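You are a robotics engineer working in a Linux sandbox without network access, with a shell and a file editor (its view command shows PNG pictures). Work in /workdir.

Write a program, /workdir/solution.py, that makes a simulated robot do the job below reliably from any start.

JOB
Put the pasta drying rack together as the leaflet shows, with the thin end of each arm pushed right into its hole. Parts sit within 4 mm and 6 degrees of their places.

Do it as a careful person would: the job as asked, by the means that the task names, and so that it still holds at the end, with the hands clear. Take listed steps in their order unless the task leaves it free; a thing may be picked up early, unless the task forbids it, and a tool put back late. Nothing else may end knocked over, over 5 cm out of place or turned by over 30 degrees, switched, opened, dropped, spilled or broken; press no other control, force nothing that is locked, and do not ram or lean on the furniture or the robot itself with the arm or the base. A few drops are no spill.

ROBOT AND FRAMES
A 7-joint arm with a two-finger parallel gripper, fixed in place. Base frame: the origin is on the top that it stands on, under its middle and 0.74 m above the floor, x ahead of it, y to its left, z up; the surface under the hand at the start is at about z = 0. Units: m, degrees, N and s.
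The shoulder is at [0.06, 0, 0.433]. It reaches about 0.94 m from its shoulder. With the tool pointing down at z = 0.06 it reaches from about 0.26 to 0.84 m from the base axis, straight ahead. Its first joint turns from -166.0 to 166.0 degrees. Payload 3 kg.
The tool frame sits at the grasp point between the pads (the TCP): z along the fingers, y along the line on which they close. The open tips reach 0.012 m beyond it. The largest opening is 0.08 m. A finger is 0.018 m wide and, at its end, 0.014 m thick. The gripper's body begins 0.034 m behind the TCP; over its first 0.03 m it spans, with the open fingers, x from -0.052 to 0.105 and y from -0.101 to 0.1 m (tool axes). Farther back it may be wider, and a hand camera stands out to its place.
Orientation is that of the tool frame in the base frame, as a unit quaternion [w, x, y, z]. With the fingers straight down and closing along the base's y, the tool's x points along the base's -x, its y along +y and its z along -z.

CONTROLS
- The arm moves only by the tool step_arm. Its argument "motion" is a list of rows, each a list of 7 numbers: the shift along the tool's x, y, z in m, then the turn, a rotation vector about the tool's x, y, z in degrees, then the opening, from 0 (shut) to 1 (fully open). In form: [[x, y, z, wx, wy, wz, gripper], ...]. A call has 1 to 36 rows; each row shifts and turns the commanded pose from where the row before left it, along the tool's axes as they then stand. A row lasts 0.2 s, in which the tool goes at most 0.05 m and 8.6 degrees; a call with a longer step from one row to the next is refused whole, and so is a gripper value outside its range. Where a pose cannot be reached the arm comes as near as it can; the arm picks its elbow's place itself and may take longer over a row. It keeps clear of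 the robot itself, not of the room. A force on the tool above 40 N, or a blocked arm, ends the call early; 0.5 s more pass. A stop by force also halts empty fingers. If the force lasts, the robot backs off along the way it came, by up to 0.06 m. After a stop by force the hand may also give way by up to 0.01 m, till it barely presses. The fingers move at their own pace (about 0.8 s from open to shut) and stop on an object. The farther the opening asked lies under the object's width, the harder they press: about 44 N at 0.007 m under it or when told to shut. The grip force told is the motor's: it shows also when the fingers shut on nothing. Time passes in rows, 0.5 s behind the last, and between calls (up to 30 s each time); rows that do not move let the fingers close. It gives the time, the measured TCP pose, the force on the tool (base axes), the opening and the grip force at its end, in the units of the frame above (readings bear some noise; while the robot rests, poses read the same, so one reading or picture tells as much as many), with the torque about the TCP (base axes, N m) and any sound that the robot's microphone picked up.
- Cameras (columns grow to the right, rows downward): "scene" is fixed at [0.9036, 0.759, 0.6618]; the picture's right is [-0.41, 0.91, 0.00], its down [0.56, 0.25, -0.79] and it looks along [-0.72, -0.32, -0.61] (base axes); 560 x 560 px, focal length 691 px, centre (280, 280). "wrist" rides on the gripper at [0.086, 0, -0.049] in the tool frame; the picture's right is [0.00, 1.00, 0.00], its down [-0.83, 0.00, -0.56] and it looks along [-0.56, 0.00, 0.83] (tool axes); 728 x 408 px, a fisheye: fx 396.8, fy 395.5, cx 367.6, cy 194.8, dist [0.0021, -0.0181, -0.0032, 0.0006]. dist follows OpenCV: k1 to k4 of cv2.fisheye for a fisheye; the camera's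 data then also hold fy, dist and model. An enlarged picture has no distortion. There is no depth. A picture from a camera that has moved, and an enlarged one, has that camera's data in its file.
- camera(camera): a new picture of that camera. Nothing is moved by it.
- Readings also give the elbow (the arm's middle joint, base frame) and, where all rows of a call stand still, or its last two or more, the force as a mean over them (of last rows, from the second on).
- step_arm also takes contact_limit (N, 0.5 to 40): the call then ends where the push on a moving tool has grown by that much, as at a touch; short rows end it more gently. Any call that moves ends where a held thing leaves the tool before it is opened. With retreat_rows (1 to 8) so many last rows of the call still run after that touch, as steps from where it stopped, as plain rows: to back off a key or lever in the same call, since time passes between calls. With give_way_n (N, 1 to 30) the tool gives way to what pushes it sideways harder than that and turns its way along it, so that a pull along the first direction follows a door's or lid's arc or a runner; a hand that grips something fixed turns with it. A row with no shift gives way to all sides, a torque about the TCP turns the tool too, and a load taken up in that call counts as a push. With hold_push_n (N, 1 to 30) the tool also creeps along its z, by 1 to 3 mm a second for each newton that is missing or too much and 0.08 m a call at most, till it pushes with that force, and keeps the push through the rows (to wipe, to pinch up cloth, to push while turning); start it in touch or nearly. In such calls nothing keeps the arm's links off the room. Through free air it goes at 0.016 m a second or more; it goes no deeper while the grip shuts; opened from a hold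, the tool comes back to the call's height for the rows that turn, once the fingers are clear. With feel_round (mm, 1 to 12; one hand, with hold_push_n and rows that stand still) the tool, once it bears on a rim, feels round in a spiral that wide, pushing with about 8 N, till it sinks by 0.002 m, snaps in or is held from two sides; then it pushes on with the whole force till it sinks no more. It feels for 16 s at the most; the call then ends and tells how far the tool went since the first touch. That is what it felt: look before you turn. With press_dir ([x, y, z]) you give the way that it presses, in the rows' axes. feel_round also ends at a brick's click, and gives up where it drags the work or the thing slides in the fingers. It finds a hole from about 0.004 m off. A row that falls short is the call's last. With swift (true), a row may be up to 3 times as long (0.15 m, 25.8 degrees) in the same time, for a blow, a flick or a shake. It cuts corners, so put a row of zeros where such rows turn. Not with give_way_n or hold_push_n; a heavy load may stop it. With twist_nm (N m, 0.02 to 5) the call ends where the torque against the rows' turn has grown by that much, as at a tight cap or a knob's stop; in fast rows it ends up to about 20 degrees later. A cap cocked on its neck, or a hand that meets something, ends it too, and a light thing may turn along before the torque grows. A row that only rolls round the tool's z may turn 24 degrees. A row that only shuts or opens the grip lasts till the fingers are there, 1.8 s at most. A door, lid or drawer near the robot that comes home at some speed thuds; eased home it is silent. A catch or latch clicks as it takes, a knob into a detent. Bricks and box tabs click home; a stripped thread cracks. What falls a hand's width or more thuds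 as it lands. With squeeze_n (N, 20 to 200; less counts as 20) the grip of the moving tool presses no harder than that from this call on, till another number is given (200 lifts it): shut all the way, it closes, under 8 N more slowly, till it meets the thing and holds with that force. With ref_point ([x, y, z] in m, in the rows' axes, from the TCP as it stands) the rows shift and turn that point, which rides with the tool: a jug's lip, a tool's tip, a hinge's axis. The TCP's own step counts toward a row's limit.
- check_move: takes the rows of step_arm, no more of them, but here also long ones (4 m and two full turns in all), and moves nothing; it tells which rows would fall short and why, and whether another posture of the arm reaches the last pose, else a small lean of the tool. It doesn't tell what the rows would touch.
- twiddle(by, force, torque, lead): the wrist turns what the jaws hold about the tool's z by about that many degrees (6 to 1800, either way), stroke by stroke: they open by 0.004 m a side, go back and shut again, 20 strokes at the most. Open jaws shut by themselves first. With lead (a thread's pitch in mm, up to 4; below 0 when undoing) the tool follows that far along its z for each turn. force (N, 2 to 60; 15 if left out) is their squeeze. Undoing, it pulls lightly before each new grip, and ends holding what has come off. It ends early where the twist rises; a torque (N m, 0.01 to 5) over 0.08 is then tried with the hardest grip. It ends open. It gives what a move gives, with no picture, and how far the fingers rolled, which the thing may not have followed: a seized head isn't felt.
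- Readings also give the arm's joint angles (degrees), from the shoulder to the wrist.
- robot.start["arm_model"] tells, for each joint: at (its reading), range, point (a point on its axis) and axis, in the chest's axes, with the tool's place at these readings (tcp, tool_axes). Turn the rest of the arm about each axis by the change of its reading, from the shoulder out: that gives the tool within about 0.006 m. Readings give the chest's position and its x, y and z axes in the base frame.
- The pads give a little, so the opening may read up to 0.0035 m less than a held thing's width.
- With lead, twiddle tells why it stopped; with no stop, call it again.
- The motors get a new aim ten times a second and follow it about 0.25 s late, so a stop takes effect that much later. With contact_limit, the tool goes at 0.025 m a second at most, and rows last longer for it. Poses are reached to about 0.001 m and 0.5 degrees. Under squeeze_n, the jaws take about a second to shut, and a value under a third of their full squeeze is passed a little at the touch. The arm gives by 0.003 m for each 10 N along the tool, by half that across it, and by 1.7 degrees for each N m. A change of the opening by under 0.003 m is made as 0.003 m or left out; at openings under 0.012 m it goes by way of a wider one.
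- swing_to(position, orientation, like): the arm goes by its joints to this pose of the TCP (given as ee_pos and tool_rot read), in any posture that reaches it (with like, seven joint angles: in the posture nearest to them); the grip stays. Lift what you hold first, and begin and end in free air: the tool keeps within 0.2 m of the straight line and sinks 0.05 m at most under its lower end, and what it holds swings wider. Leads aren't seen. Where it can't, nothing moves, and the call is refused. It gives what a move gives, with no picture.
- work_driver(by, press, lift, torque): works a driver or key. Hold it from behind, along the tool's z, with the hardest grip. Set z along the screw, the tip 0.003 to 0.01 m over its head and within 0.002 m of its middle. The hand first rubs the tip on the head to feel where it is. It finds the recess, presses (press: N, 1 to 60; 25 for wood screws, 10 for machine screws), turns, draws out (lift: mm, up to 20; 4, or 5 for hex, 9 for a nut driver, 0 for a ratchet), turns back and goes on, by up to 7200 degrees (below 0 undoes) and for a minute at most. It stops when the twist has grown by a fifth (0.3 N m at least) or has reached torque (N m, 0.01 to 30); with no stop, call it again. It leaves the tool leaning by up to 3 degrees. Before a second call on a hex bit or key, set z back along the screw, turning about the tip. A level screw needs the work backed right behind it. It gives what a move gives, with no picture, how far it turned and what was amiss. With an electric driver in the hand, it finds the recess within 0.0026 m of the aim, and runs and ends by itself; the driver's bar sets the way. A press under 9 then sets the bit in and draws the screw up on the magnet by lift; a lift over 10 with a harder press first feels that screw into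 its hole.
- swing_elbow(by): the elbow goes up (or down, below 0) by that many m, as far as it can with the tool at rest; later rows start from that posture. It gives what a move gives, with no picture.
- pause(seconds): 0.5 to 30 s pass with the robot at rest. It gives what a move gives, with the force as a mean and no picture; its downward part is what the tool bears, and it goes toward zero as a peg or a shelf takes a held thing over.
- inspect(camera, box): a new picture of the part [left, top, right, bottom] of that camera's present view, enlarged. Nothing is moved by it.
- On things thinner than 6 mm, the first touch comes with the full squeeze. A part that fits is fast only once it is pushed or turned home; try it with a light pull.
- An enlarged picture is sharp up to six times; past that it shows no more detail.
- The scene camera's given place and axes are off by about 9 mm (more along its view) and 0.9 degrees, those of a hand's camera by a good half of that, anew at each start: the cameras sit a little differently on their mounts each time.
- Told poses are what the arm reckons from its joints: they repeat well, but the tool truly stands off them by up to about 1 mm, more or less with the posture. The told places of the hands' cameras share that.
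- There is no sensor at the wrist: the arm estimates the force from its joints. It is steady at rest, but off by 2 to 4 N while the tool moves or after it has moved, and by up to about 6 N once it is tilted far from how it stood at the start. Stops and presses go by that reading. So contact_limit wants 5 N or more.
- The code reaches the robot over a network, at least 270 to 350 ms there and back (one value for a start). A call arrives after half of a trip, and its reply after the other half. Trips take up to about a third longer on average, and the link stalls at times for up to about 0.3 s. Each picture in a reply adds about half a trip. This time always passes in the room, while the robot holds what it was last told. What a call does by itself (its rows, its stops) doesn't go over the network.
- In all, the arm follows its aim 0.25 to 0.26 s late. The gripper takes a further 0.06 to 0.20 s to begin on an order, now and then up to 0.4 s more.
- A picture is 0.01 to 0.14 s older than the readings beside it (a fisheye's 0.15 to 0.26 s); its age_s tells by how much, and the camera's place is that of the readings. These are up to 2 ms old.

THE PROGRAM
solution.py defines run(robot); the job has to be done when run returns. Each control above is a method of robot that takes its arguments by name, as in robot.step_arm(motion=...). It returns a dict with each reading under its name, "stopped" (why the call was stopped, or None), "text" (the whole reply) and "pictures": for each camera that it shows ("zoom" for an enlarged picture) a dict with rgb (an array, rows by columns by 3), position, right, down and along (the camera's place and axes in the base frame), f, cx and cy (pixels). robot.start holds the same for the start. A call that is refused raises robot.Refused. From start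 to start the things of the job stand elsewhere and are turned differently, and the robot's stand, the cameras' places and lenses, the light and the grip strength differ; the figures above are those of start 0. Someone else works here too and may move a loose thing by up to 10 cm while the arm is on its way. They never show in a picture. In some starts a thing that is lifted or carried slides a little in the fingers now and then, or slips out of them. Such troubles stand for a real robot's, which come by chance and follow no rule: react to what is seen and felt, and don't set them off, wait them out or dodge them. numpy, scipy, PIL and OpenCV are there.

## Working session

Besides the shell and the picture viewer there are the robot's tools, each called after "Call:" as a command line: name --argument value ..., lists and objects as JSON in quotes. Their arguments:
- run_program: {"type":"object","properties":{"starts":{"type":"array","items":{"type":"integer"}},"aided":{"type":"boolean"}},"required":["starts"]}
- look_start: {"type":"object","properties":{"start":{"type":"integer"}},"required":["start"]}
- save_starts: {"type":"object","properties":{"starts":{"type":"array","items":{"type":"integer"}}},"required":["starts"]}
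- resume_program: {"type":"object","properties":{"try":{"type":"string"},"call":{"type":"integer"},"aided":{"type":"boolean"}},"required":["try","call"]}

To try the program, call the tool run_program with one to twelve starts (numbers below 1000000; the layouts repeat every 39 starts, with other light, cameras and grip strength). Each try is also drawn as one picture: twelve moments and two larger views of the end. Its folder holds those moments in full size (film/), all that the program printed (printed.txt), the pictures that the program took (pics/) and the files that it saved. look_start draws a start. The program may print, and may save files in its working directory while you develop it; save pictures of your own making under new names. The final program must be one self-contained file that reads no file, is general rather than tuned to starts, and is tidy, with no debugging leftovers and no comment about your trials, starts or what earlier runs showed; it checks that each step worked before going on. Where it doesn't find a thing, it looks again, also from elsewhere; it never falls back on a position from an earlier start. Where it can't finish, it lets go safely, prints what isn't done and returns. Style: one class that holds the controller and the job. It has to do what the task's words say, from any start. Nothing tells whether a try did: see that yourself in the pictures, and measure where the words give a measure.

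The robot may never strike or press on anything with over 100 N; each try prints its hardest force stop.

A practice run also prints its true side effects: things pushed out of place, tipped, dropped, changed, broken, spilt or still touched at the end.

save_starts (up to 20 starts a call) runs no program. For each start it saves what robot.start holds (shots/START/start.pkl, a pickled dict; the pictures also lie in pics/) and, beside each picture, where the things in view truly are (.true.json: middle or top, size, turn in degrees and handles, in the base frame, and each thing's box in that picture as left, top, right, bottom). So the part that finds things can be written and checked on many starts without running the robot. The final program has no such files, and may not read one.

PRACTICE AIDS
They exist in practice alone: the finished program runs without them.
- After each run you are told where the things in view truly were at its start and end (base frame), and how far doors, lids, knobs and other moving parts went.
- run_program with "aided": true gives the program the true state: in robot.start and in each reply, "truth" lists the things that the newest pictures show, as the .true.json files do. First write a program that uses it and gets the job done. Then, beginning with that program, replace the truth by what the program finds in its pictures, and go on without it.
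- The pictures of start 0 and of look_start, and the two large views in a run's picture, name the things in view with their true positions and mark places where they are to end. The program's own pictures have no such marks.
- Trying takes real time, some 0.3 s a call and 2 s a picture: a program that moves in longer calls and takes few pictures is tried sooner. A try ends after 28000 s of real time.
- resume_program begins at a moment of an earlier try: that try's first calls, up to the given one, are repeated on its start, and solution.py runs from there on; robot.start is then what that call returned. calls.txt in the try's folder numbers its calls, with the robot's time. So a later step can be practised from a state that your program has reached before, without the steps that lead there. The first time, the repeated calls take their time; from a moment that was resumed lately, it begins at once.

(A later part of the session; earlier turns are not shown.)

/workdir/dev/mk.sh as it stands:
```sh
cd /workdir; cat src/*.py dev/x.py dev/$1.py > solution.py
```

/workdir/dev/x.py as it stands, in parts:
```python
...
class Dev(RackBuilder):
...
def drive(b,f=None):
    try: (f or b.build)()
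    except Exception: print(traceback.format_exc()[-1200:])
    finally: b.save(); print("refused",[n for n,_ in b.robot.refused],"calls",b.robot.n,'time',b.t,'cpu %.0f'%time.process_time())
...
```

```bash
cd /workdir && cp bak/solution_063.py solution.py && cat runs/066_start240/trace.txt
```

```text
[27 55s p1]    fit measure_load post 0.02 [ 0.9 -1.5  0.   0.2  0.4 -0. ]
[27 55s p1]    fit measure_load post 0.98 [ 8.   1.1 -0.  -1.1 23.   0.1]
[27 55s p1] grip [22.25  0.    2.97  0.   98.93  0.  ] q [  45.4   27.9    5.8  126.7   88.    71.9 -153.1]
[27 55s p1] feel_end
[28 60s p1]       rows 7 True err [ 2.1  0.1 -0.7 -0.  -0.1 -0.4]
[29 63s p1]    stop stopped in row 12: the force on the tool changed by as much as was ask z 247.5 F [1.5, -3.9, -2.1] w 0.0257 
[29 63s p1]       rows 61 False err [-99.7  -0.   15.5  -0.   -0.1  -0.4]
[30 64s p1]       rows 3 True err [ 0.5  0.1  0.1 -0.   0.   0. ]
[30 64s p1]    grip [87.3  0.  -7.3  0.  98.9  0. ]
[31 64s p1] [[0.262, 0.503, 0.172]] [0.2618, 0.5047, 0.1716]
[31 64s p1] press_on
[32 66s p1]       rows 4 True err [ 0.2  0.5 -0.6  0.1 -0.2  0.2]
[33 69s p1]    stop stopped in row 9: the force on the tool changed by as much as was aske z 247.2 F [-1.0, -4.5, 0.7] w 0.0257 
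[33 69s p1]       rows 25 False err [-35.3   0.3   5.6   0.1  -0.2   0.3]
[34 70s p1]       rows 3 True err [ 0.1  0.3  0.3 -0.5  0.1  0. ]
[35 72s p1]       rows 2 True err [ 0.6  0.3  0.4 -0.5  0.1  0. ]
[36 74s p1]    stop stopped in row 9: the force on the tool changed by as much as was aske z 247.2 F [-0.7, -3.3, 1.0] w 0.0257 
[36 74s p1]       rows 25 False err [-35.2  -0.5   5.9  -0.4   0.2   0. ]
[37 76s p1]       rows 3 True err [-0.4  0.2  0.1  0.1 -0.1 -0.4]
[38 77s p1]       rows 2 True err [ 0.3  0.3 -0.2 -0.  -0.2 -0.4]
[39 82s p1]    stop stopped in row 21: the force on the tool changed by as much as was ask z 223.5 F [1.8, -4.0, 0.0] w 0.0257 
[39 82s p1]       rows 25 False err [-11.8  -0.    2.1  -0.   -0.1  -0.4]
[40 83s p1]       rows 2 True err [ 0. -0.  0. -0.  0.  0.]
[41 84s p1]       rows 2 True err [ 0. -0.  0. -0.  0.  0.]
[42 86s p1]       rows 5 True err [ 0.4  1.1  0.4 -0.   0.   0. ]
[42 86s p1] check_rack
[43 89s p1]       swing True err [ 0.  -0.4  0.5  0.   0.1  0.3]
[44 92s p1]       swing True err [ 0.1 -0.1  0.1 -0.2 -0.1  0.2]
[46 93s p2]    fit measure_head head 0.17 [-0.   0.2 -0.   0.  -0.   0.1]
[46 93s p2]    fit measure_post post 0.95 [-0.   0.   0.6 -0.  -0.2 -0.3]
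```

```bash
cd /workdir && cat src/*.py > solution.py && cp -r src bak/src_067 && cp solution.py bak/solution_067.py && python -m py_compile solution.py && awk 'length>120' solution.py | wc -l && diff solution.py bak/solution_063.py | wc -l && tail -3 solution.py
```

```text
0
11

def run(robot):
    RackBuilder(robot).build()
```

Call:
run_program --starts '[246,247,248,249,250,251,252,253,254,255,256,257]'

```text
start 246: the program ran to its end; ended at 1402 s after 489 calls; force stops 0; side effects: none; picture: runs/067_start246/film.png
truly, at the start (base frame, m): rack foot middle [0.26, 0.536, 0.029], turned 49.0 degrees; rack post middle [0.031, 0.509, 0.025], turned 135.0 degrees; rack head middle [0.209, 0.709, 0.036], turned -122.0 degrees; rack arm middle [0.161, 0.43, 0.029], turned -41.0 degrees; rack arm middle [0.132, 0.396, 0.029], turned -41.0 degrees; rack arm middle [0.102, 0.362, 0.029], turned -41.0 degrees; rack arm middle [0.073, 0.328, 0.029], turned -41.0 degrees; rack arm middle [0.352, 0.649, 0.029], turned -41.0 degrees; rack arm middle [0.381, 0.683, 0.029], turned -41.0 degrees; rack arm middle [0.411, 0.717, 0.029], turned -41.0 degrees; rack arm middle [0.44, 0.751, 0.029], turned -41.0 degrees
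truly, at the end (base frame, m): rack foot middle [0.26, 0.536, 0.029], turned 49.0 degrees; rack post middle [0.26, 0.536, 0.136], turned 139.0 degrees; rack head middle [0.26, 0.536, 0.25], turned -131.0 degrees; rack arm middle [0.186, 0.601, 0.262], turned 139.0 degrees; rack arm middle [0.195, 0.463, 0.262], turned -132.0 degrees; rack arm middle [0.163, 0.528, 0.262], turned -175.0 degrees; rack arm middle [0.254, 0.634, 0.262], turned 94.0 degrees; rack arm middle [0.324, 0.61, 0.262], turned 49.0 degrees; rack arm middle [0.333, 0.471, 0.262], turned -42.0 degrees; rack arm middle [0.358, 0.542, 0.262], turned 3.0 degrees; rack arm middle [0.44, 0.751, 0.029], turned -41.0 degrees; drying rack board middle [0.222, 0.569, 0.014], turned 49.0 degrees
The head slipped out of the fingers.
No loose arm can be taken.
No loose arm can be taken.
No loose arm can be taken.
No loose arm can be taken.
No loose arm can be taken.
No loose arm can be taken.
No loose arm can be taken.
No loose arm can be taken.
No loose arm can be taken.
No loose arm can be taken.
No loose arm can be taken.
No loose arm can be taken.
No loose arm can be taken.
No loose arm can be taken.
Not done: arms seen right in their holes: 7 of 8.

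start 247: the program ran to its end; ended at 852 s after 320 calls; force stops 0; side effects: none; picture: runs/067_start247/film.png
truly, at the start (base frame, m): rack foot middle [0.146, -0.491, 0.029], turned -89.0 degrees; rack post middle [0.299, -0.319, 0.025], turned -5.0 degrees; rack head middle [0.306, -0.547, 0.036], turned 117.0 degrees; rack arm middle [0.15, -0.347, 0.029], turned -179.0 degrees; rack arm middle [0.149, -0.302, 0.029], turned -179.0 degrees; rack arm middle [0.149, -0.257, 0.029], turned -179.0 degrees; rack arm middle [0.148, -0.212, 0.029], turned -179.0 degrees; rack arm middle [0.153, -0.637, 0.029], turned -179.0 degrees; rack arm middle [0.153, -0.682, 0.029], turned -179.0 degrees; rack arm middle [0.154, -0.727, 0.029], turned -179.0 degrees; rack arm middle [0.154, -0.772, 0.029], turned -179.0 degrees; drying rack leaflet middle [0.482, -0.234, 0.133], turned -90.0 degrees
truly, at the end (base frame, m): rack foot middle [0.146, -0.491, 0.029], turned -89.0 degrees; rack post middle [0.146, -0.491, 0.136], turned 0.0 degrees; rack head middle [0.146, -0.491, 0.25], turned 90.0 degrees; rack arm middle [0.048, -0.492, 0.262], turned -179.0 degrees; rack arm middle [0.244, -0.49, 0.262], turned 0.0 degrees; rack arm middle [0.076, -0.423, 0.262], turned 135.0 degrees; rack arm middle [0.216, -0.559, 0.262], turned -44.0 degrees; rack arm middle [0.077, -0.561, 0.262], turned -134.0 degrees; rack arm middle [0.145, -0.393, 0.262], turned 91.0 degrees; rack arm middle [0.147, -0.589, 0.262], turned -89.0 degrees; rack arm middle [0.215, -0.421, 0.262], turned 45.0 degrees
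The rack is put together.

start 248: the program ran to its end; ended at 719 s after 288 calls; force stops 0; side effects: none; picture: runs/067_start248/film.png
truly, at the start (base frame, m): rack foot middle [0.242, 0.535, 0.029], turned -87.0 degrees; rack post middle [0.389, 0.712, 0.025], turned 2.0 degrees; rack head middle [0.4, 0.372, 0.036], turned -75.0 degrees; rack arm middle [0.24, 0.679, 0.029], turned -177.0 degrees; rack arm middle [0.238, 0.724, 0.029], turned -177.0 degrees; rack arm middle [0.236, 0.769, 0.029], turned -177.0 degrees; rack arm middle [0.234, 0.814, 0.029], turned -177.0 degrees; rack arm middle [0.254, 0.39, 0.029], turned -177.0 degrees; rack arm middle [0.256, 0.345, 0.029], turned -177.0 degrees; rack arm middle [0.258, 0.3, 0.029], turned -177.0 degrees; rack arm middle [0.26, 0.255, 0.029], turned -177.0 degrees; drying rack board middle [0.292, 0.537, 0.014], turned -87.0 degrees; green t-shirt middle [0.583, 0.359, 0.032], its own corners (two of the hem, then the upper outer ends) [[0.504, 0.355, 0.001], [0.576, 0.363, 0.001], [0.632, 0.261, 0.001], [0.528, 0.436, 0.001]], the middle of its top edge [0.667, 0.337, 0.005], 21% lying open
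truly, at the end (base frame, m): rack foot middle [0.242, 0.535, 0.029], turned -87.0 degrees; rack post middle [0.242, 0.535, 0.136], turned -177.0 degrees; rack head middle [0.242, 0.535, 0.25], turned -87.0 degrees; rack arm middle [0.34, 0.54, 0.262], turned 3.0 degrees; rack arm middle [0.239, 0.633, 0.262], turned 92.0 degrees; rack arm middle [0.176, 0.463, 0.262], turned -132.0 degrees; rack arm middle [0.307, 0.608, 0.262], turned 48.0 degrees; rack arm middle [0.144, 0.532, 0.262], turned -179.0 degrees; rack arm middle [0.249, 0.437, 0.262], turned -86.0 degrees; rack arm middle [0.17, 0.601, 0.262], turned 137.0 degrees; rack arm middle [0.314, 0.469, 0.262], turned -42.0 degrees
The rack is put together.

start 249: the program ran to its end; ended at 807 s after 325 calls; force stops 0; side effects: none; picture: runs/067_start249/film.png
truly, at the start (base frame, m): rack foot middle [0.453, 0.194, 0.029], turned -2.0 degrees; rack post middle [0.288, 0.355, 0.025], turned 87.0 degrees; rack head middle [0.631, 0.37, 0.036], turned 146.0 degrees; rack arm middle [0.309, 0.204, 0.029], turned -92.0 degrees; rack arm middle [0.264, 0.206, 0.029], turned -92.0 degrees; rack arm middle [0.219, 0.207, 0.029], turned -92.0 degrees; rack arm middle [0.174, 0.209, 0.029], turned -92.0 degrees; rack arm middle [0.598, 0.195, 0.029], turned -92.0 degrees; rack arm middle [0.643, 0.193, 0.029], turned -92.0 degrees; rack arm middle [0.688, 0.191, 0.029], turned -92.0 degrees; rack arm middle [0.733, 0.19, 0.029], turned -92.0 degrees; drying rack board middle [0.455, 0.244, 0.014], turned -2.0 degrees
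truly, at the end (base frame, m): rack foot middle [0.453, 0.194, 0.029], turned -2.0 degrees; rack post middle [0.453, 0.194, 0.136], turned 178.0 degrees; rack head middle [0.452, 0.194, 0.25], turned 178.0 degrees; rack arm middle [0.355, 0.197, 0.262], turned 178.0 degrees; rack arm middle [0.381, 0.128, 0.262], turned -137.0 degrees; rack arm middle [0.519, 0.123, 0.262], turned -47.0 degrees; rack arm middle [0.386, 0.266, 0.262], turned 133.0 degrees; rack arm middle [0.55, 0.19, 0.262], turned -2.0 degrees; rack arm middle [0.449, 0.096, 0.262], turned -92.0 degrees; rack arm middle [0.456, 0.292, 0.262], turned 88.0 degrees; rack arm middle [0.525, 0.26, 0.262], turned 42.0 degrees
The head isn't where it was.
The rack is put together.

start 250: the program ran to its end; ended at 1360 s after 527 calls; force stops 0; side effects: none; picture: runs/067_start250/film.png
truly, at the start (base frame, m): rack foot middle [0.472, -0.183, 0.029], turned -44.0 degrees; rack post middle [0.46, 0.046, 0.025], turned 40.0 degrees; rack head middle [0.639, -0.103, 0.036], turned 104.0 degrees; rack arm middle [0.373, -0.079, 0.029], turned -134.0 degrees; rack arm middle [0.341, -0.047, 0.029], turned -134.0 degrees; rack arm middle [0.309, -0.016, 0.029], turned -134.0 degrees; rack arm middle [0.276, 0.016, 0.029], turned -134.0 degrees; rack arm middle [0.58, -0.282, 0.029], turned -134.0 degrees; rack arm middle [0.612, -0.313, 0.029], turned -134.0 degrees; rack arm middle [0.644, -0.345, 0.029], turned -134.0 degrees; rack arm middle [0.676, -0.376, 0.029], turned -134.0 degrees; drying rack leaflet middle [0.551, 0.198, 0.133], turned -45.0 degrees; drying rack board middle [0.507, -0.148, 0.014], turned -44.0 degrees; green t-shirt middle [0.83, -0.076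, 0.032], its own corners (two of the hem, then the upper outer ends) [[0.777, -0.135, 0.001], [0.822, -0.078, 0.001], [0.934, -0.111, 0.001], [0.737, -0.061, 0.001]], the middle of its top edge [0.905, -0.033, 0.005], 21% lying open
truly, at the end (base frame, m): rack foot middle [0.472, -0.184, 0.029], turned -44.0 degrees; rack post middle [0.472, -0.183, 0.136], turned 135.0 degrees; rack head middle [0.472, -0.184, 0.25], turned 45.0 degrees; rack arm middle [0.403, -0.115, 0.262], turned 136.0 degrees; rack arm middle [0.473, -0.282, 0.262], turned -90.0 degrees; rack arm middle [0.505, 0.071, 0.005], turned -44.0 degrees; rack arm middle [0.472, -0.086, 0.262], turned 90.0 degrees; rack arm middle [0.57, -0.183, 0.262], turned 0.0 degrees; rack arm middle [0.542, -0.115, 0.262], turned 44.0 degrees; rack arm middle [0.404, -0.254, 0.262], turned -134.0 degrees; rack arm middle [0.542, -0.253, 0.262], turned -45.0 degrees; drying rack board middle [0.507, -0.148, 0.014], turned -44.0 degrees
The arm slipped out of the fingers.
The arm slipped out of the fingers.
No loose arm can be taken.
No loose arm can be taken.
No loose arm can be taken.
No loose arm can be taken.
No loose arm can be taken.
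No loose arm can be taken.
No loose arm can be taken.
No loose arm can be taken.
No loose arm can be taken.
No loose arm can be taken.
No loose arm can be taken.
No loose arm can be taken.
No loose arm can be taken.
No loose arm can be taken.
Not done: arms seen right in their holes: 7 of 8.

start 251: the program ran to its end; ended at 714 s after 286 calls; force stops 0; side effects: none; picture: runs/067_start251/film.png
truly, at the start (base frame, m): rack foot middle [0.577, 0.235, 0.029], turned 1.0 degrees; rack post middle [0.405, 0.387, 0.025], turned 86.0 degrees; rack head middle [0.624, 0.389, 0.036], turned -34.0 degrees; rack arm middle [0.433, 0.238, 0.029], turned -89.0 degrees; rack arm middle [0.388, 0.237, 0.029], turned -89.0 degrees; rack arm middle [0.343, 0.236, 0.029], turned -89.0 degrees; rack arm middle [0.298, 0.235, 0.029], turned -89.0 degrees; rack arm middle [0.723, 0.243, 0.029], turned -89.0 degrees; rack arm middle [0.768, 0.243, 0.029], turned -89.0 degrees; rack arm middle [0.813, 0.244, 0.029], turned -89.0 degrees; rack arm middle [0.858, 0.245, 0.029], turned -89.0 degrees; drying rack leaflet middle [0.309, 0.565, 0.133], turned -2.0 degrees
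truly, at the end (base frame, m): rack foot middle [0.577, 0.235, 0.029], turned 1.0 degrees; rack post middle [0.577, 0.235, 0.136], turned 91.0 degrees; rack head middle [0.577, 0.235, 0.25], turned -89.0 degrees; rack arm middle [0.48, 0.233, 0.262], turned -179.0 degrees; rack arm middle [0.507, 0.303, 0.262], turned 135.0 degrees; rack arm middle [0.511, 0.163, 0.262], turned -133.0 degrees; rack arm middle [0.644, 0.306, 0.262], turned 47.0 degrees; rack arm middle [0.578, 0.137, 0.262], turned -89.0 degrees; rack arm middle [0.675, 0.238, 0.262], turned 2.0 degrees; rack arm middle [0.575, 0.333, 0.262], turned 91.0 degrees; rack arm middle [0.648, 0.167, 0.262], turned -44.0 degrees
The rack is put together.

start 252: the program ran to its end; ended at 623 s after 266 calls; force stops 0; side effects: none; picture: runs/067_start252/film.png
truly, at the start (base frame, m): rack foot middle [0.236, 0.495, 0.029], turned 177.0 degrees; rack post middle [0.405, 0.681, 0.025], turned 3.0 degrees; rack head middle [0.445, 0.368, 0.036], turned -175.0 degrees; rack arm middle [0.255, 0.651, 0.029], turned -179.0 degrees; rack arm middle [0.254, 0.696, 0.029], turned -179.0 degrees; rack arm middle [0.253, 0.741, 0.029], turned -179.0 degrees; rack arm middle [0.252, 0.786, 0.029], turned -179.0 degrees; rack arm middle [0.263, 0.361, 0.029], turned -179.0 degrees; rack arm middle [0.264, 0.316, 0.029], turned -179.0 degrees; rack arm middle [0.265, 0.271, 0.029], turned -179.0 degrees; rack arm middle [0.266, 0.226, 0.029], turned -179.0 degrees; red tea towel middle [0.41, -0.023, 0.02], its own corners [[0.519, 0.053, 0.001], [0.466, -0.046, 0.001], [0.463, -0.058, 0.013], [0.323, 0.015, 0.006]], 22% lying open; green t-shirt middle [0.583, 0.36, 0.032],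 its own corners (two of the hem, then the upper outer ends) [[0.504, 0.355, 0.001], [0.576, 0.364, 0.001], [0.632, 0.261, 0.001], [0.528, 0.436, 0.001]], the middle of its top edge [0.667, 0.337, 0.005], 21% lying open
truly, at the end (base frame, m): rack foot middle [0.236, 0.495, 0.029], turned 177.0 degrees; rack post middle [0.236, 0.495, 0.136], turned 177.0 degrees; rack head middle [0.237, 0.495, 0.25], turned 177.0 degrees; rack arm middle [0.139, 0.5, 0.262], turned 177.0 degrees; rack arm middle [0.242, 0.593, 0.262], turned 86.0 degrees; rack arm middle [0.334, 0.488, 0.262], turned -5.0 degrees; rack arm middle [0.23, 0.398, 0.262], turned -94.0 degrees; rack arm middle [0.31, 0.559, 0.262], turned 41.0 degrees; rack arm middle [0.171, 0.568, 0.262], turned 132.0 degrees; rack arm middle [0.163, 0.431, 0.262], turned -139.0 degrees; rack arm middle [0.301, 0.422, 0.262], turned -48.0 degrees
The rack is put together.

start 253: the program ran to its end; ended at 754 s after 300 calls; force stops 0; side effects: none; picture: runs/067_start253/film.png
truly, at the start (base frame, m): rack foot middle [0.554, 0.196, 0.029], turned -1.0 degrees; rack post middle [0.387, 0.355, 0.025], turned 87.0 degrees; rack head middle [0.69, 0.364, 0.036], turned -79.0 degrees; rack arm middle [0.41, 0.204, 0.029], turned -91.0 degrees; rack arm middle [0.365, 0.205, 0.029], turned -91.0 degrees; rack arm middle [0.32, 0.206, 0.029], turned -91.0 degrees; rack arm middle [0.275, 0.207, 0.029], turned -91.0 degrees; rack arm middle [0.7, 0.198, 0.029], turned -91.0 degrees; rack arm middle [0.745, 0.197, 0.029], turned -91.0 degrees; rack arm middle [0.789, 0.196, 0.029], turned -91.0 degrees; rack arm middle [0.834, 0.195, 0.029], turned -91.0 degrees; drying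 rack leaflet middle [0.3, 0.53, 0.133], turned 0.0 degrees; drying rack board middle [0.555, 0.246, 0.014], turned -1.0 degrees
truly, at the end (base frame, m): rack foot middle [0.554, 0.196, 0.029], turned -1.0 degrees; rack post middle [0.554, 0.197, 0.136], turned 89.0 degrees; rack head middle [0.554, 0.196, 0.25], turned -91.0 degrees; rack arm middle [0.556, 0.294, 0.262], turned 89.0 degrees; rack arm middle [0.625, 0.264, 0.262], turned 44.0 degrees; rack arm middle [0.483, 0.129, 0.262], turned -137.0 degrees; rack arm middle [0.487, 0.267, 0.262], turned 133.0 degrees; rack arm middle [0.552, 0.099, 0.262], turned -91.0 degrees; rack arm middle [0.456, 0.199, 0.262], turned 179.0 degrees; rack arm middle [0.652, 0.195, 0.262], turned -1.0 degrees; rack arm middle [0.622, 0.126, 0.262], turned -46.0 degrees
The rack is put together.

start 254: the program ran to its end; ended at 844 s after 336 calls; force stops 0; side effects: none; picture: runs/067_start254/film.png
truly, at the start (base frame, m): rack foot middle [0.255, 0.5, 0.029], turned -90.0 degrees; rack post middle [0.41, 0.67, 0.025], turned 2.0 degrees; rack head middle [0.401, 0.271, 0.036], turned 110.0 degrees; rack arm middle [0.26, 0.645, 0.029], turned -180.0 degrees; rack arm middle [0.26, 0.69, 0.029], turned -180.0 degrees; rack arm middle [0.26, 0.735, 0.029], turned -180.0 degrees; rack arm middle [0.26, 0.78, 0.029], turned -180.0 degrees; rack arm middle [0.26, 0.355, 0.029], turned -180.0 degrees; rack arm middle [0.26, 0.31, 0.029], turned -180.0 degrees; rack arm middle [0.26, 0.265, 0.029], turned -180.0 degrees; rack arm middle [0.26, 0.22, 0.029], turned -180.0 degrees
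truly, at the end (base frame, m): rack foot middle [0.255, 0.5, 0.029], turned -90.0 degrees; rack post middle [0.255, 0.5, 0.136], turned -180.0 degrees; rack head middle [0.255, 0.5, 0.25], turned 90.0 degrees; rack arm middle [0.255, 0.598, 0.262], turned 90.0 degrees; rack arm middle [0.353, 0.501, 0.262], turned 1.0 degrees; rack arm middle [0.324, 0.569, 0.262], turned 45.0 degrees; rack arm middle [0.186, 0.569, 0.262], turned 135.0 degrees; rack arm middle [0.254, 0.402, 0.262], turned -90.0 degrees; rack arm middle [0.157, 0.499, 0.262], turned -180.0 degrees; rack arm middle [0.186, 0.431, 0.262], turned -136.0 degrees; rack arm middle [0.325, 0.431, 0.262], turned -45.0 degrees
The rack is put together.

start 255: the program ran to its end; ended at 746 s after 303 calls; force stops 0; side effects: none; picture: runs/067_start255/film.png
truly, at the start (base frame, m): rack foot middle [0.482, -0.266, 0.029], turned -48.0 degrees; rack post middle [0.482, -0.036, 0.025], turned 35.0 degrees; rack head middle [0.599, -0.162, 0.036], turned -74.0 degrees; rack arm middle [0.388, -0.156, 0.029], turned -138.0 degrees; rack arm middle [0.358, -0.122, 0.029], turned -138.0 degrees; rack arm middle [0.328, -0.089, 0.029], turned -138.0 degrees; rack arm middle [0.298, -0.056, 0.029], turned -138.0 degrees; rack arm middle [0.583, -0.371, 0.029], turned -138.0 degrees; rack arm middle [0.614, -0.404, 0.029], turned -138.0 degrees; rack arm middle [0.644, -0.437, 0.029], turned -138.0 degrees; rack arm middle [0.674, -0.471, 0.029], turned -138.0 degrees; drying rack board middle [0.519, -0.232, 0.014], turned -48.0 degrees
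truly, at the end (base frame, m): rack foot middle [0.482, -0.266, 0.029], turned -48.0 degrees; rack post middle [0.482, -0.266, 0.136], turned 132.0 degrees; rack head middle [0.482, -0.266, 0.25], turned -138.0 degrees; rack arm middle [0.416, -0.194, 0.262], turned 132.0 degrees; rack arm middle [0.41, -0.333, 0.262], turned -137.0 degrees; rack arm middle [0.384, -0.261, 0.262], turned 177.0 degrees; rack arm middle [0.487, -0.169, 0.262], turned 87.0 degrees; rack arm middle [0.476, -0.364, 0.262], turned -93.0 degrees; rack arm middle [0.547, -0.339, 0.262], turned -48.0 degrees; rack arm middle [0.555, -0.202, 0.262], turned 41.0 degrees; rack arm middle [0.579, -0.271, 0.262], turned -3.0 degrees
The rack is put together.

start 256: the program ran to its end; ended at 725 s after 284 calls; force stops 1, the hardest at 40 N; side effects: none; picture: runs/067_start256/film.png
truly, at the start (base frame, m): rack foot middle [0.526, 0.242, 0.029], turned 1.0 degrees; rack post middle [0.354, 0.395, 0.025], turned 86.0 degrees; rack head middle [0.598, 0.403, 0.036], turned 168.0 degrees; rack arm middle [0.382, 0.245, 0.029], turned -89.0 degrees; rack arm middle [0.337, 0.244, 0.029], turned -89.0 degrees; rack arm middle [0.292, 0.244, 0.029], turned -89.0 degrees; rack arm middle [0.247, 0.243, 0.029], turned -89.0 degrees; rack arm middle [0.672, 0.248, 0.029], turned -89.0 degrees; rack arm middle [0.717, 0.249, 0.029], turned -89.0 degrees; rack arm middle [0.762, 0.249, 0.029], turned -89.0 degrees; rack arm middle [0.807, 0.25, 0.029], turned -89.0 degrees; drying rack board middle [0.526, 0.292, 0.014], turned 1.0 degrees; drying rack leaflet middle [0.229, 0.577, 0.133], turned 1.0 degrees
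truly, at the end (base frame, m): rack foot middle [0.526, 0.242, 0.029], turned 1.0 degrees; rack post middle [0.526, 0.242, 0.136], turned 91.0 degrees; rack head middle [0.526, 0.241, 0.25], turned -179.0 degrees; rack arm middle [0.428, 0.242, 0.262], turned 180.0 degrees; rack arm middle [0.595, 0.312, 0.262], turned 46.0 degrees; rack arm middle [0.457, 0.31, 0.262], turned 135.0 degrees; rack arm middle [0.459, 0.171, 0.262], turned -134.0 degrees; rack arm middle [0.624, 0.242, 0.262], turned 0.0 degrees; rack arm middle [0.526, 0.339, 0.262], turned 90.0 degrees; rack arm middle [0.526, 0.143, 0.262], turned -90.0 degrees; rack arm middle [0.596, 0.172, 0.262], turned -45.0 degrees
The rack is put together.

start 257: the program ran to its end; ended at 675 s after 273 calls; force stops 0; side effects: none; picture: runs/067_start257/film.png
truly, at the start (base frame, m): rack foot middle [0.6, 0.152, 0.029], turned 1.0 degrees; rack post middle [0.428, 0.304, 0.025], turned 88.0 degrees; rack head middle [0.715, 0.31, 0.036], turned 127.0 degrees; rack arm middle [0.456, 0.155, 0.029], turned -89.0 degrees; rack arm middle [0.411, 0.154, 0.029], turned -89.0 degrees; rack arm middle [0.366, 0.153, 0.029], turned -89.0 degrees; rack arm middle [0.321, 0.153, 0.029], turned -89.0 degrees; rack arm middle [0.746, 0.159, 0.029], turned -89.0 degrees; rack arm middle [0.791, 0.16, 0.029], turned -89.0 degrees; rack arm middle [0.836, 0.161, 0.029], turned -89.0 degrees; rack arm middle [0.881, 0.162, 0.029], turned -89.0 degrees; drying rack leaflet middle [0.271, 0.478, 0.133], turned -1.0 degrees
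truly, at the end (base frame, m): rack foot middle [0.601, 0.152, 0.029], turned 1.0 degrees; rack post middle [0.6, 0.152, 0.136], turned 91.0 degrees; rack head middle [0.601, 0.152, 0.25], turned 91.0 degrees; rack arm middle [0.502, 0.152, 0.262], turned -179.0 degrees; rack arm middle [0.529, 0.22, 0.262], turned 137.0 degrees; rack arm middle [0.533, 0.082, 0.262], turned -133.0 degrees; rack arm middle [0.67, 0.083, 0.262], turned -45.0 degrees; rack arm middle [0.6, 0.251, 0.262], turned 90.0 degrees; rack arm middle [0.698, 0.153, 0.262], turned 0.0 degrees; rack arm middle [0.602, 0.055, 0.262], turned -89.0 degrees; rack arm middle [0.669, 0.222, 0.262], turned 46.0 degrees
The rack is put together.
```

View /workdir/runs/067_start246/film.png

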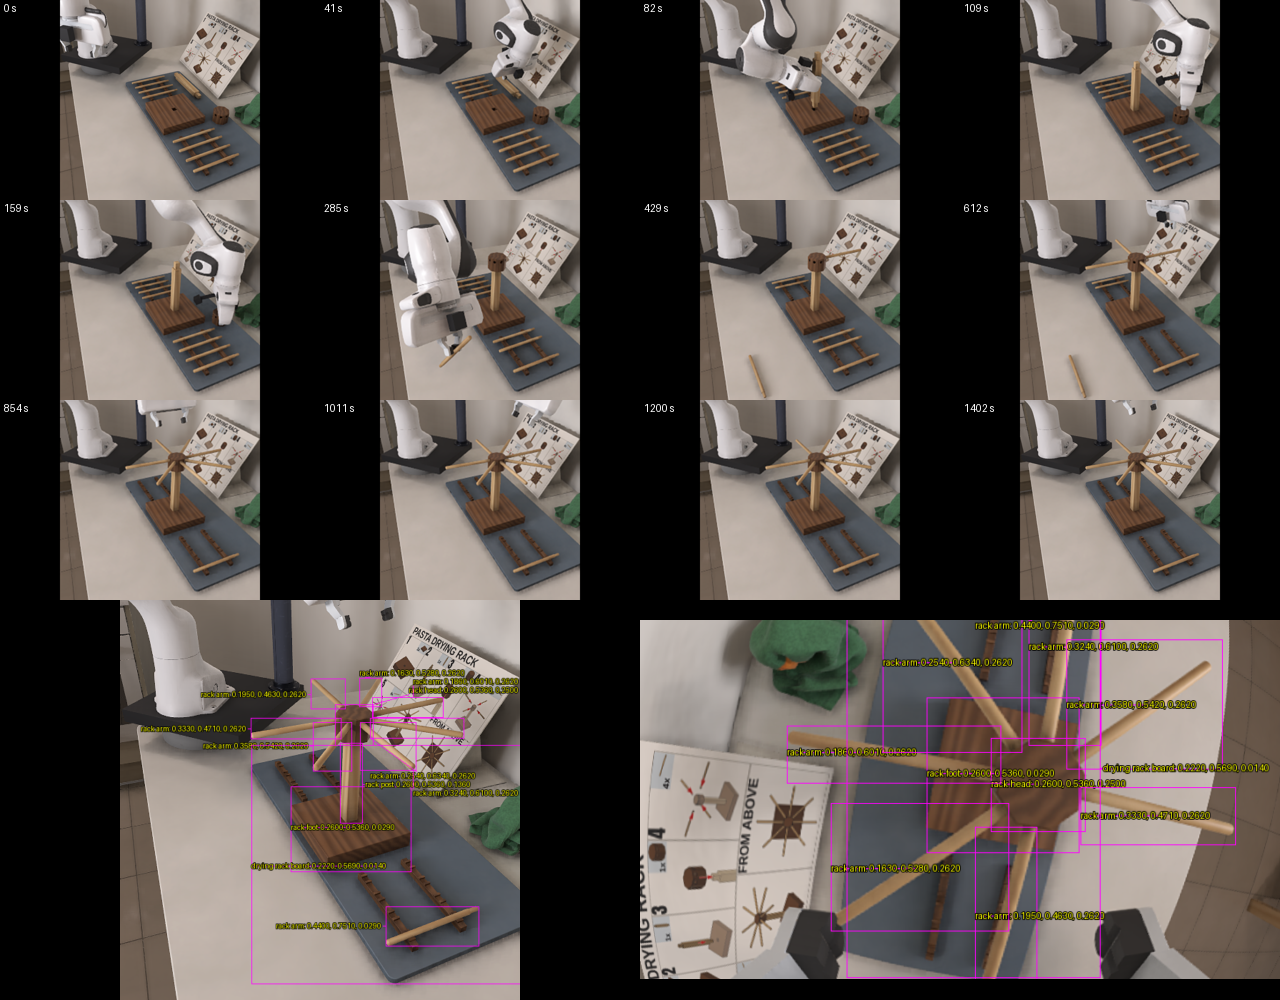

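View /workdir/runs/067_start250/film.png

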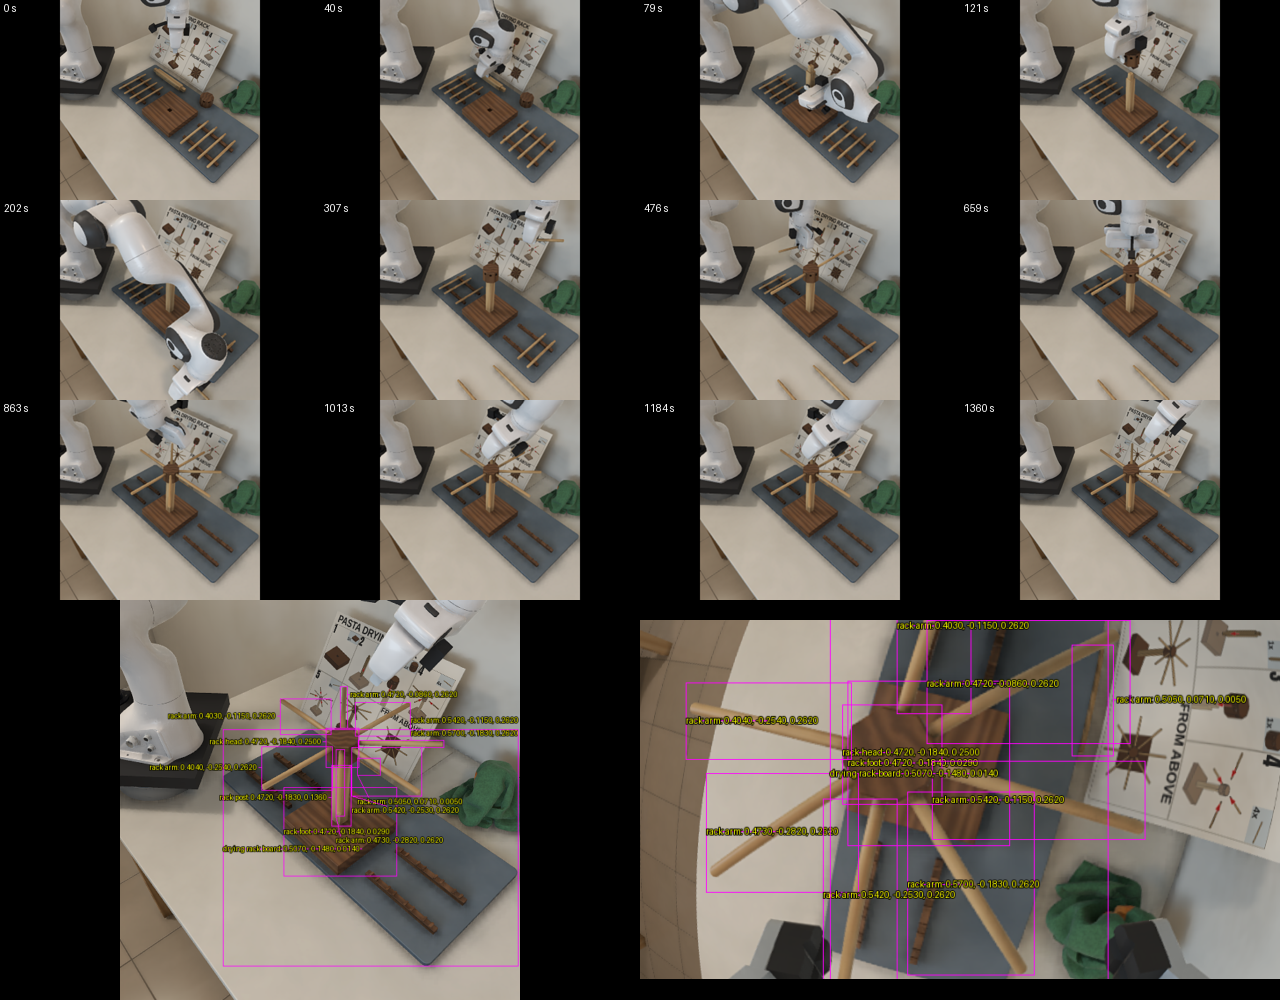

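```bash
cd /workdir && cat src/e_stock.py && ls runs | grep -E "start(207|441|12|51|90|129|168)$"; sed -n 1,60p runs/067_start246/calls.txt | tr '\n' ';'
```

```text
    # ---- Taking stock ----

    def find_board(self):
        """Finds the board roughly, from the scene camera or else by looking round with the hand."""
        for bearing in (None, None, 0, 50, -50, 100, -100):
            if bearing is None:
                picture = self.keep(self.robot.camera(camera='scene')['pictures']['scene'], mounted=False)
            elif self.view(apply(turn(Z, bearing), 0.5 * X), 0.55, bearing, 0):
                picture = self.picture()
            for match in self.matches('board', picture, np.eye(4), 1.0)[:1]:
                self.board = self.guesses('board', picture, match)[0]
                return
        raise RuntimeError('The board with the parts is nowhere to be seen.')

    def outlooks(self):
        """Pictures of the board and the table round it, from one side after another."""
        for x, y, distance, facing, leeway in OUTLOOKS:
            if self.view(apply(self.board, (x, y, 0.02)), distance, heading(self.board[:3, 0]) + facing, leeway):
                yield self.picture()

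    def map_table(self, pictures):
        """Notes where the table is bare, and how far each place is from the cloth."""
        maps = np.max([self.chart(picture, self.board, 0.5, 0.01) for picture in pictures], axis=0)
        self.bare = maps[..., 0]
        cloth = np.uint8(maps[..., 4] > np.maximum(self.bare, 0.5))
        cloth = cv2.morphologyEx(cloth, cv2.MORPH_CLOSE, np.ones((5, 5)))
        inside, outside = (0.01 * cv2.distanceTransform(side, cv2.DIST_L2, 3) for side in (cloth, 1 - cloth))
        if inside.max() > 0.07:
            self.off_cloth = outside - inside

    def calibrate(self, pictures, things, reach):
        """Fits the board, some parts and the wrist camera's seat to the same pictures."""
        things = [('board', self.board)] + things
        fits = self.fit([(kind, place, SPREADS[kind]) for kind, place in things], pictures, reach, calibrate=True)
        self.board = fits[0][0]
        if fits[0][1] < 0.45:
            self.board, self.mount = None, np.eye(4)
            raise RuntimeError("The board isn't where it seemed to be.")

    def missing(self):
        """How many of each kind are not accounted for."""
        kinds = [kind for kind, _ in self.things() + ([self.held] if self.held else [])]
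        return {kind: count - kinds.count(kind) for kind, count in KIT.items() if kinds.count(kind) < count}

    def take_stock(self):
        """Finds all parts, first where they were, looking from more and more sides while one is missing."""
        fresh = self.bare is None
        if fresh:
            self.find_board()
        if not self.held:
            self.set_opening(FULL_OPENING)
        outlooks = self.outlooks()
        pictures = list(itertools.islice(outlooks, 3))
        if fresh and pictures:
            for match in self.matches('board', pictures[0], self.board, 0.45)[:1]:
                self.board = self.guesses('board', pictures[0], match)[0]
            self.calibrate([self.board_on_table(picture) for picture in pictures], [], 0.025)
            self.calibrate(pictures, [], 0.004)
        while not self.place_foot(pictures[:4]):
            further = next(outlooks, None)
            if further is None and self.held:
                return
            if further is None:
                raise RuntimeError("The foot can't be found.")
            pictures.insert(0, further)
        if fresh:
            self.calibrate(pictures[:4], [('foot', self.parts['foot'])], 0.003)
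            self.place_foot(pictures[:4])
        trusted = self.source is None or self.check_rack()
        for kind, place in self.things():
            if self.is_loose(kind, place):
                seen, support = self.fit_lying(kind, [place], pictures[:4], 0.003, self.others(place))
                self.move_part(kind, place, seen if support > 0.5 and not self.is_phantom(kind, seen) else None)
        while True:
            for kind, count in self.missing().items():
                for place in self.spot(kind, pictures[:4], count):
                    self.move_part(kind, None, place)
            further = next(outlooks, None) if self.missing() else None
            if further is None:
                break
            pictures.insert(0, further)
        if self.missing():
            self.not_seen = []
        if fresh:
            self.calibrate(pictures[:4], self.things(), 0.003)
        self.map_table(pictures)
        self.stale = not trusted

    def is_phantom(self, kind, place):
        """Whether close looks have twice failed to show a part that seemed to lie there."""
        return sum(np.linalg.norm(middle_of(kind, place) - miss) < 0.015 for miss in self.not_seen) > 1

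    def is_loose(self, kind, place):
        return any(place is arm for arm in self.loose_arms) if kind == 'arm' else kind not in self.fixed | {'foot'}

    def others(self, place):
        """The boxes of the parts that may hide the one at that place."""
        return self.boxes([(kind, other) for kind, other in self.things() if other is not place and kind != 'foot'])

    def place_foot(self, pictures):
        """Finds the foot, much of which may be hidden; what is fixed to it goes along. Returns whether it was seen."""
        found = self.spot('foot', pictures)
        if not found and 'foot' in self.parts:
            seen, support = self.fit_lying('foot', [self.parts['foot']], pictures, 0.004, self.others(None))
            found = [seen] if support > 0.55 else []
        for foot in found:
            turned = heading((np.linalg.inv(self.parts.get('foot', foot)) @ foot)[:3, 0])
            self.parts['foot'] = foot @ turn(Z, -90 * round(turned / 90))
            self.parts.update({kind: self.home(kind) for kind in self.fixed})
        return bool(found)

    def measure_head(self, picture, hole=None):
        """The head's pose on the post, which has some play, and how well it fits the picture.

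        A picture of one hole's face doesn't tell the head's height, and there it may be pushed far along that hole.
        """
        home = self.home('head')
        head = self.parts['head'] if 'head' in self.fixed else home
        if hole is None:
            head, offsets = shift(Z * (home[2, 3] - head[2, 3])) @ head, 0.004 * GRID
        else:
            offsets = [0.003 * k * turn(Z, 45 * hole)[:3, 0] for k in sorted(range(-4, 5), key=abs)]
        masks = self.boxes([('arm', self.seat(filled) @ shift(-PIN * Z)) for filled in self.filled])
        for reach in (0.002, 0.0006, 0.0006):
            spread = (0.003, 0.003, 0.0007 if hole is None and reach < 0.001 else 0.0001, 0.1, 0.1, 2)
            guesses = [head @ shift(offset) for offset in offsets]
            head, support = self.best_fit('head', guesses, [picture], reach, spread, masks)
            top, offsets = apply(head, Z * HEAD_HEIGHT), 0.0012 * GRID
            head = axes(top, head[:3, 0], top - self.post_pivot()) @ shift(-Z * HEAD_HEIGHT)
        return head, support

    def measure_post(self, picture):
        """The post's pose in the foot, and how well it fits the picture."""
        guesses = [shift(offset) @ self.home('post') for offset in 0.004 * GRID]
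        return self.best_fit('post', guesses, [picture], 0.003, (0.002, 0.002, 0.0005, 0.5, 0.5, 1))

    def post_pivot(self):
        return apply(self.parts['foot'], Z * (FOOT_HEIGHT - TENON / 2))

    def shoulder_gap(self, picture, hole):
        """How far an arm's shoulder stands off the head: the outermost edge that is too sharp for a shadow."""
        outs, angles = np.arange(0.016, -0.0005, -0.0001), np.radians(np.arange(-70, 71, 2))
        skin = apply(self.seat(hole, 0), np.dstack(np.broadcast_arrays(
            ARM_RADIUS * np.cos(angles), ARM_RADIUS * np.sin(angles), -PIN - outs[:, None])))
        pixels = np.float32(self.project(picture, apply(np.linalg.inv(self.eye(picture)), skin)))
        shade = np.log(5 + cv2.remap(picture['smooth'], pixels[..., 0], pixels[..., 1], cv2.INTER_LINEAR))
        shown = self.in_sight(picture, skin.reshape(-1, 3), self.boxes([('head', self.parts['head'])], 0.0004))
        shown = shown.reshape(len(outs), -1)
        bend = (np.abs(shade[8:] - 2 * shade[4:-4] + shade[:-8]).mean(2) * shown[8:] * shown[:-8]).mean(1)
        return outs[8 + np.argmax(bend > 0.19)] if bend.max() > 0.19 else 0.0

    def measure_arm(self, picture, hole):
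        """How far the arm of a hole stands out of it and points aside, and how well that fits the picture."""
        out, masks = self.shoulder_gap(picture, hole), self.boxes([('head', self.parts['head'])], 0.0005)
        straight = self.seat(hole, -SAG * out, out)
        arm, support = self.best_fit('arm', [straight @ swivel(yaw) for yaw in (0, 2, -2, 4, -4)], [picture], 0.002,
                                     SPREADS['in hole'], masks)
        arm = self.fit([('arm', arm, SPREADS['in hole'])], [picture], 0.0006, masks)[0][0]
        aside = middle_of('arm', np.linalg.inv(straight) @ arm)[1]
        return (out, np.degrees(2 * aside / (ARM_LENGTH - PIN))), support

    def check_rack(self):
        """Looks at what stands on the foot, and from further sides while less is seen than should be there.

        Returns whether the look can be trusted; a held arm may hide what seems to be gone.
        """
        top = apply(self.home('head'), Z * HOLE_HEIGHT)
        fixed, seating = set(), {}
        for leeway in (180, 60, 60):
            moved = self.view(top, 0.2, heading(self.tool[:3, 0]) + 120, leeway, 0 if 'head' in self.fixed else 20)
            if not moved and leeway == 180:
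                if self.held:
                    return False
                raise RuntimeError("The rack can't be looked at.")
            picture = self.zoom(top + 0.06 * np.array([X, -X, Y, -Y, 0.2 * Z, -Z]))
            head, support = self.measure_head(picture)
            if support > HEAD_SEEN:
                fixed, self.parts['head'] = {'post', 'head'}, head
                for hole in range(8):
                    seen, support = self.measure_arm(picture, hole)
                    if support > 0.6:
                        seating[hole] = seen
            elif self.measure_post(picture)[1] > 0.8:
                fixed.add('post')
            if fixed >= self.fixed and set(seating) >= self.filled:
                break
        else:
            if self.held:
                return False
        self.fixed, self.filled, self.seating = fixed, set(seating), seating
        if fixed:
            self.parts['post'] = self.home('post')
        return True
022_start51
038_start90
047_start129
048_start207
050_start207
052_start207
053_start207
053_start441
055_start207
055_start441
056_start207
056_start441
057_start441
058_start441
059_start207
059_start441
061_start129
062_start129
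1 0.2 s camera;2 4.8 s step_arm;3 7.2 s swing_to;4 8.6 s pause;5 9.0 s camera;6 11.8 s swing_to;7 13.2 s pause;8 13.6 s camera;9 16.6 s swing_to;10 19.3 s swing_to;11 20.6 s pause;12 21.0 s camera;13 35.7 s step_arm;14 38.5 s swing_to;15 41.3 s swing_to;16 42.6 s pause;17 43.0 s camera;18 44.6 s step_arm;19 49.5 s step_arm;20 51.2 s step_arm;21 53.0 s step_arm;22 55.4 s swing_to;23 56.8 s pause;24 57.1 s camera;25 60.7 s swing_to;26 64.0 s swing_to;27 65.3 s pause;28 65.7 s inspect;29 67.9 s step_arm;30 76.0 s step_arm;31 78.8 s step_arm;32 80.4 s step_arm;33 82.0 s step_arm;34 87.2 s step_arm;35 88.4 s step_arm;36 89.9 s step_arm;37 91.9 s step_arm;38 95.9 s swing_to;39 97.9 s swing_to;40 99.4 s pause;41 99.8 s inspect;42 102.9 s step_arm;43 105.1 s swing_to;44 106.5 s pause;45 106.9 s camera;46 108.7 s step_arm;47 114.2 s step_arm;48 115.8 s step_arm;49 118.0 s step_arm;50 120.1 s step_arm;51 122.2 s swing_to;52 123.6 s pause;53 124.0 s camera;54 126.8 s swing_to;55 128.2 s pause;56 128.6 s camera;57 131.8 s swing_to;58 134.7 s swing_to;59 136.1 s pause;60 136.5 s camera;
```

```bash
cd /workdir && cat > dev/st1.py <<'E'
def run(robot):
    b=Dev(robot); drive(b,b.take_stock)
E
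sh dev/mk.sh st1; cat tools/why.py | head -60; cat tools/sch.py | head -40
```

```text
exec(open('tools/off.py').read())
for n in (1,15,18,26,34):
    b=builder(n); print(n,'head',apply(inv(b.board),b.parts['head'][:3,3]),'r',np.linalg.norm(b.parts['head'][:2,3]).round(3))
for n in range(39):
    T=json.load(open(f'/workdir/shots/{n}/pics/000_scene.true.json'))['things']; b=builder(n)
    for t in T:
        if 'shirt' in t['name']: print(n,apply(inv(b.board),t['centre']),{k:v for k,v in t.items() if k in('size','foot_top_z')}); last=t
print(last)
for n in (0,12,24,25):
    b=builder(n); b.parts['post']=b.home('post'); b.parts['head']=b.home('head'); b.loose_arms=[]
    print(n,'foot r',np.linalg.norm(b.parts['foot'][:2,3]).round(3),'bearing',round(heading(b.parts['foot'][:3,3])))
    for gi,(a,o,c) in enumerate(b.grips('arm')[:9:3]):
      b.held=('arm',b.squared('arm',inv(o))); cs=[]
      for h in range(8):
        b.filled={k for k in range(8) if k!=h and (h%2 or k%2==0)}
        rolls=(0, 10, -10, 25, -25, 45, -45)
        S=[[b.carrying(shift(rise * Z) @ b.seat(h) @ shift(Z * (depth - PIN)) @ turn(Z, roll)) for depth, rise in ((0.042, 0.03), (-0.01, 0.03), (-0.007, 0), (0.007, 0), (PIN + 0.003, 0))] for roll in rolls]
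        r=b.choose(S,[abs(x)/25 for x in rolls],0.022,loaded=3); cs.append('%d:%s'%((heading(-b.seat(h)[:3,2])-heading(b.parts['foot'][:3,3])+180)%360-180,'%.1f'%r[0][2] if r else 'NONE'))
      print('  ',gi,*cs)
exec(open('tools/off.py').read())
for n in map(int,sys.argv[1:]):
    b=builder(n); t=time.time()
    for kind in('post','head'): b.parts[kind]=b.home(kind); b.fixed.add(kind)
    G=b.grips('arm'); hc=b.hole_costs(list(range(8)),G); t1=time.time()-t
    plan=b.schedule(G,hc); idx=lambda a:[i for i,x in enumerate(b.loose_arms) if x is a][0]
    s=''
    for a,h,bar in plan:
        s+=' %d>%d'%(idx(a),h)
        if bar:
            G=b.grips('arm',True); r=b.choose([[a@u,a@o] for u,o,_ in G],[c for *_,c in G],OPENINGS['arm']); s+='*(%s)'%('%.1f'%r[0][2] if r else 'NONE')
    print(n,s,'| ins %.1f'%max(v.min() for v in hc.values()),'%.0fs %.0fs'%(t1,time.time()-t),flush=True)
```

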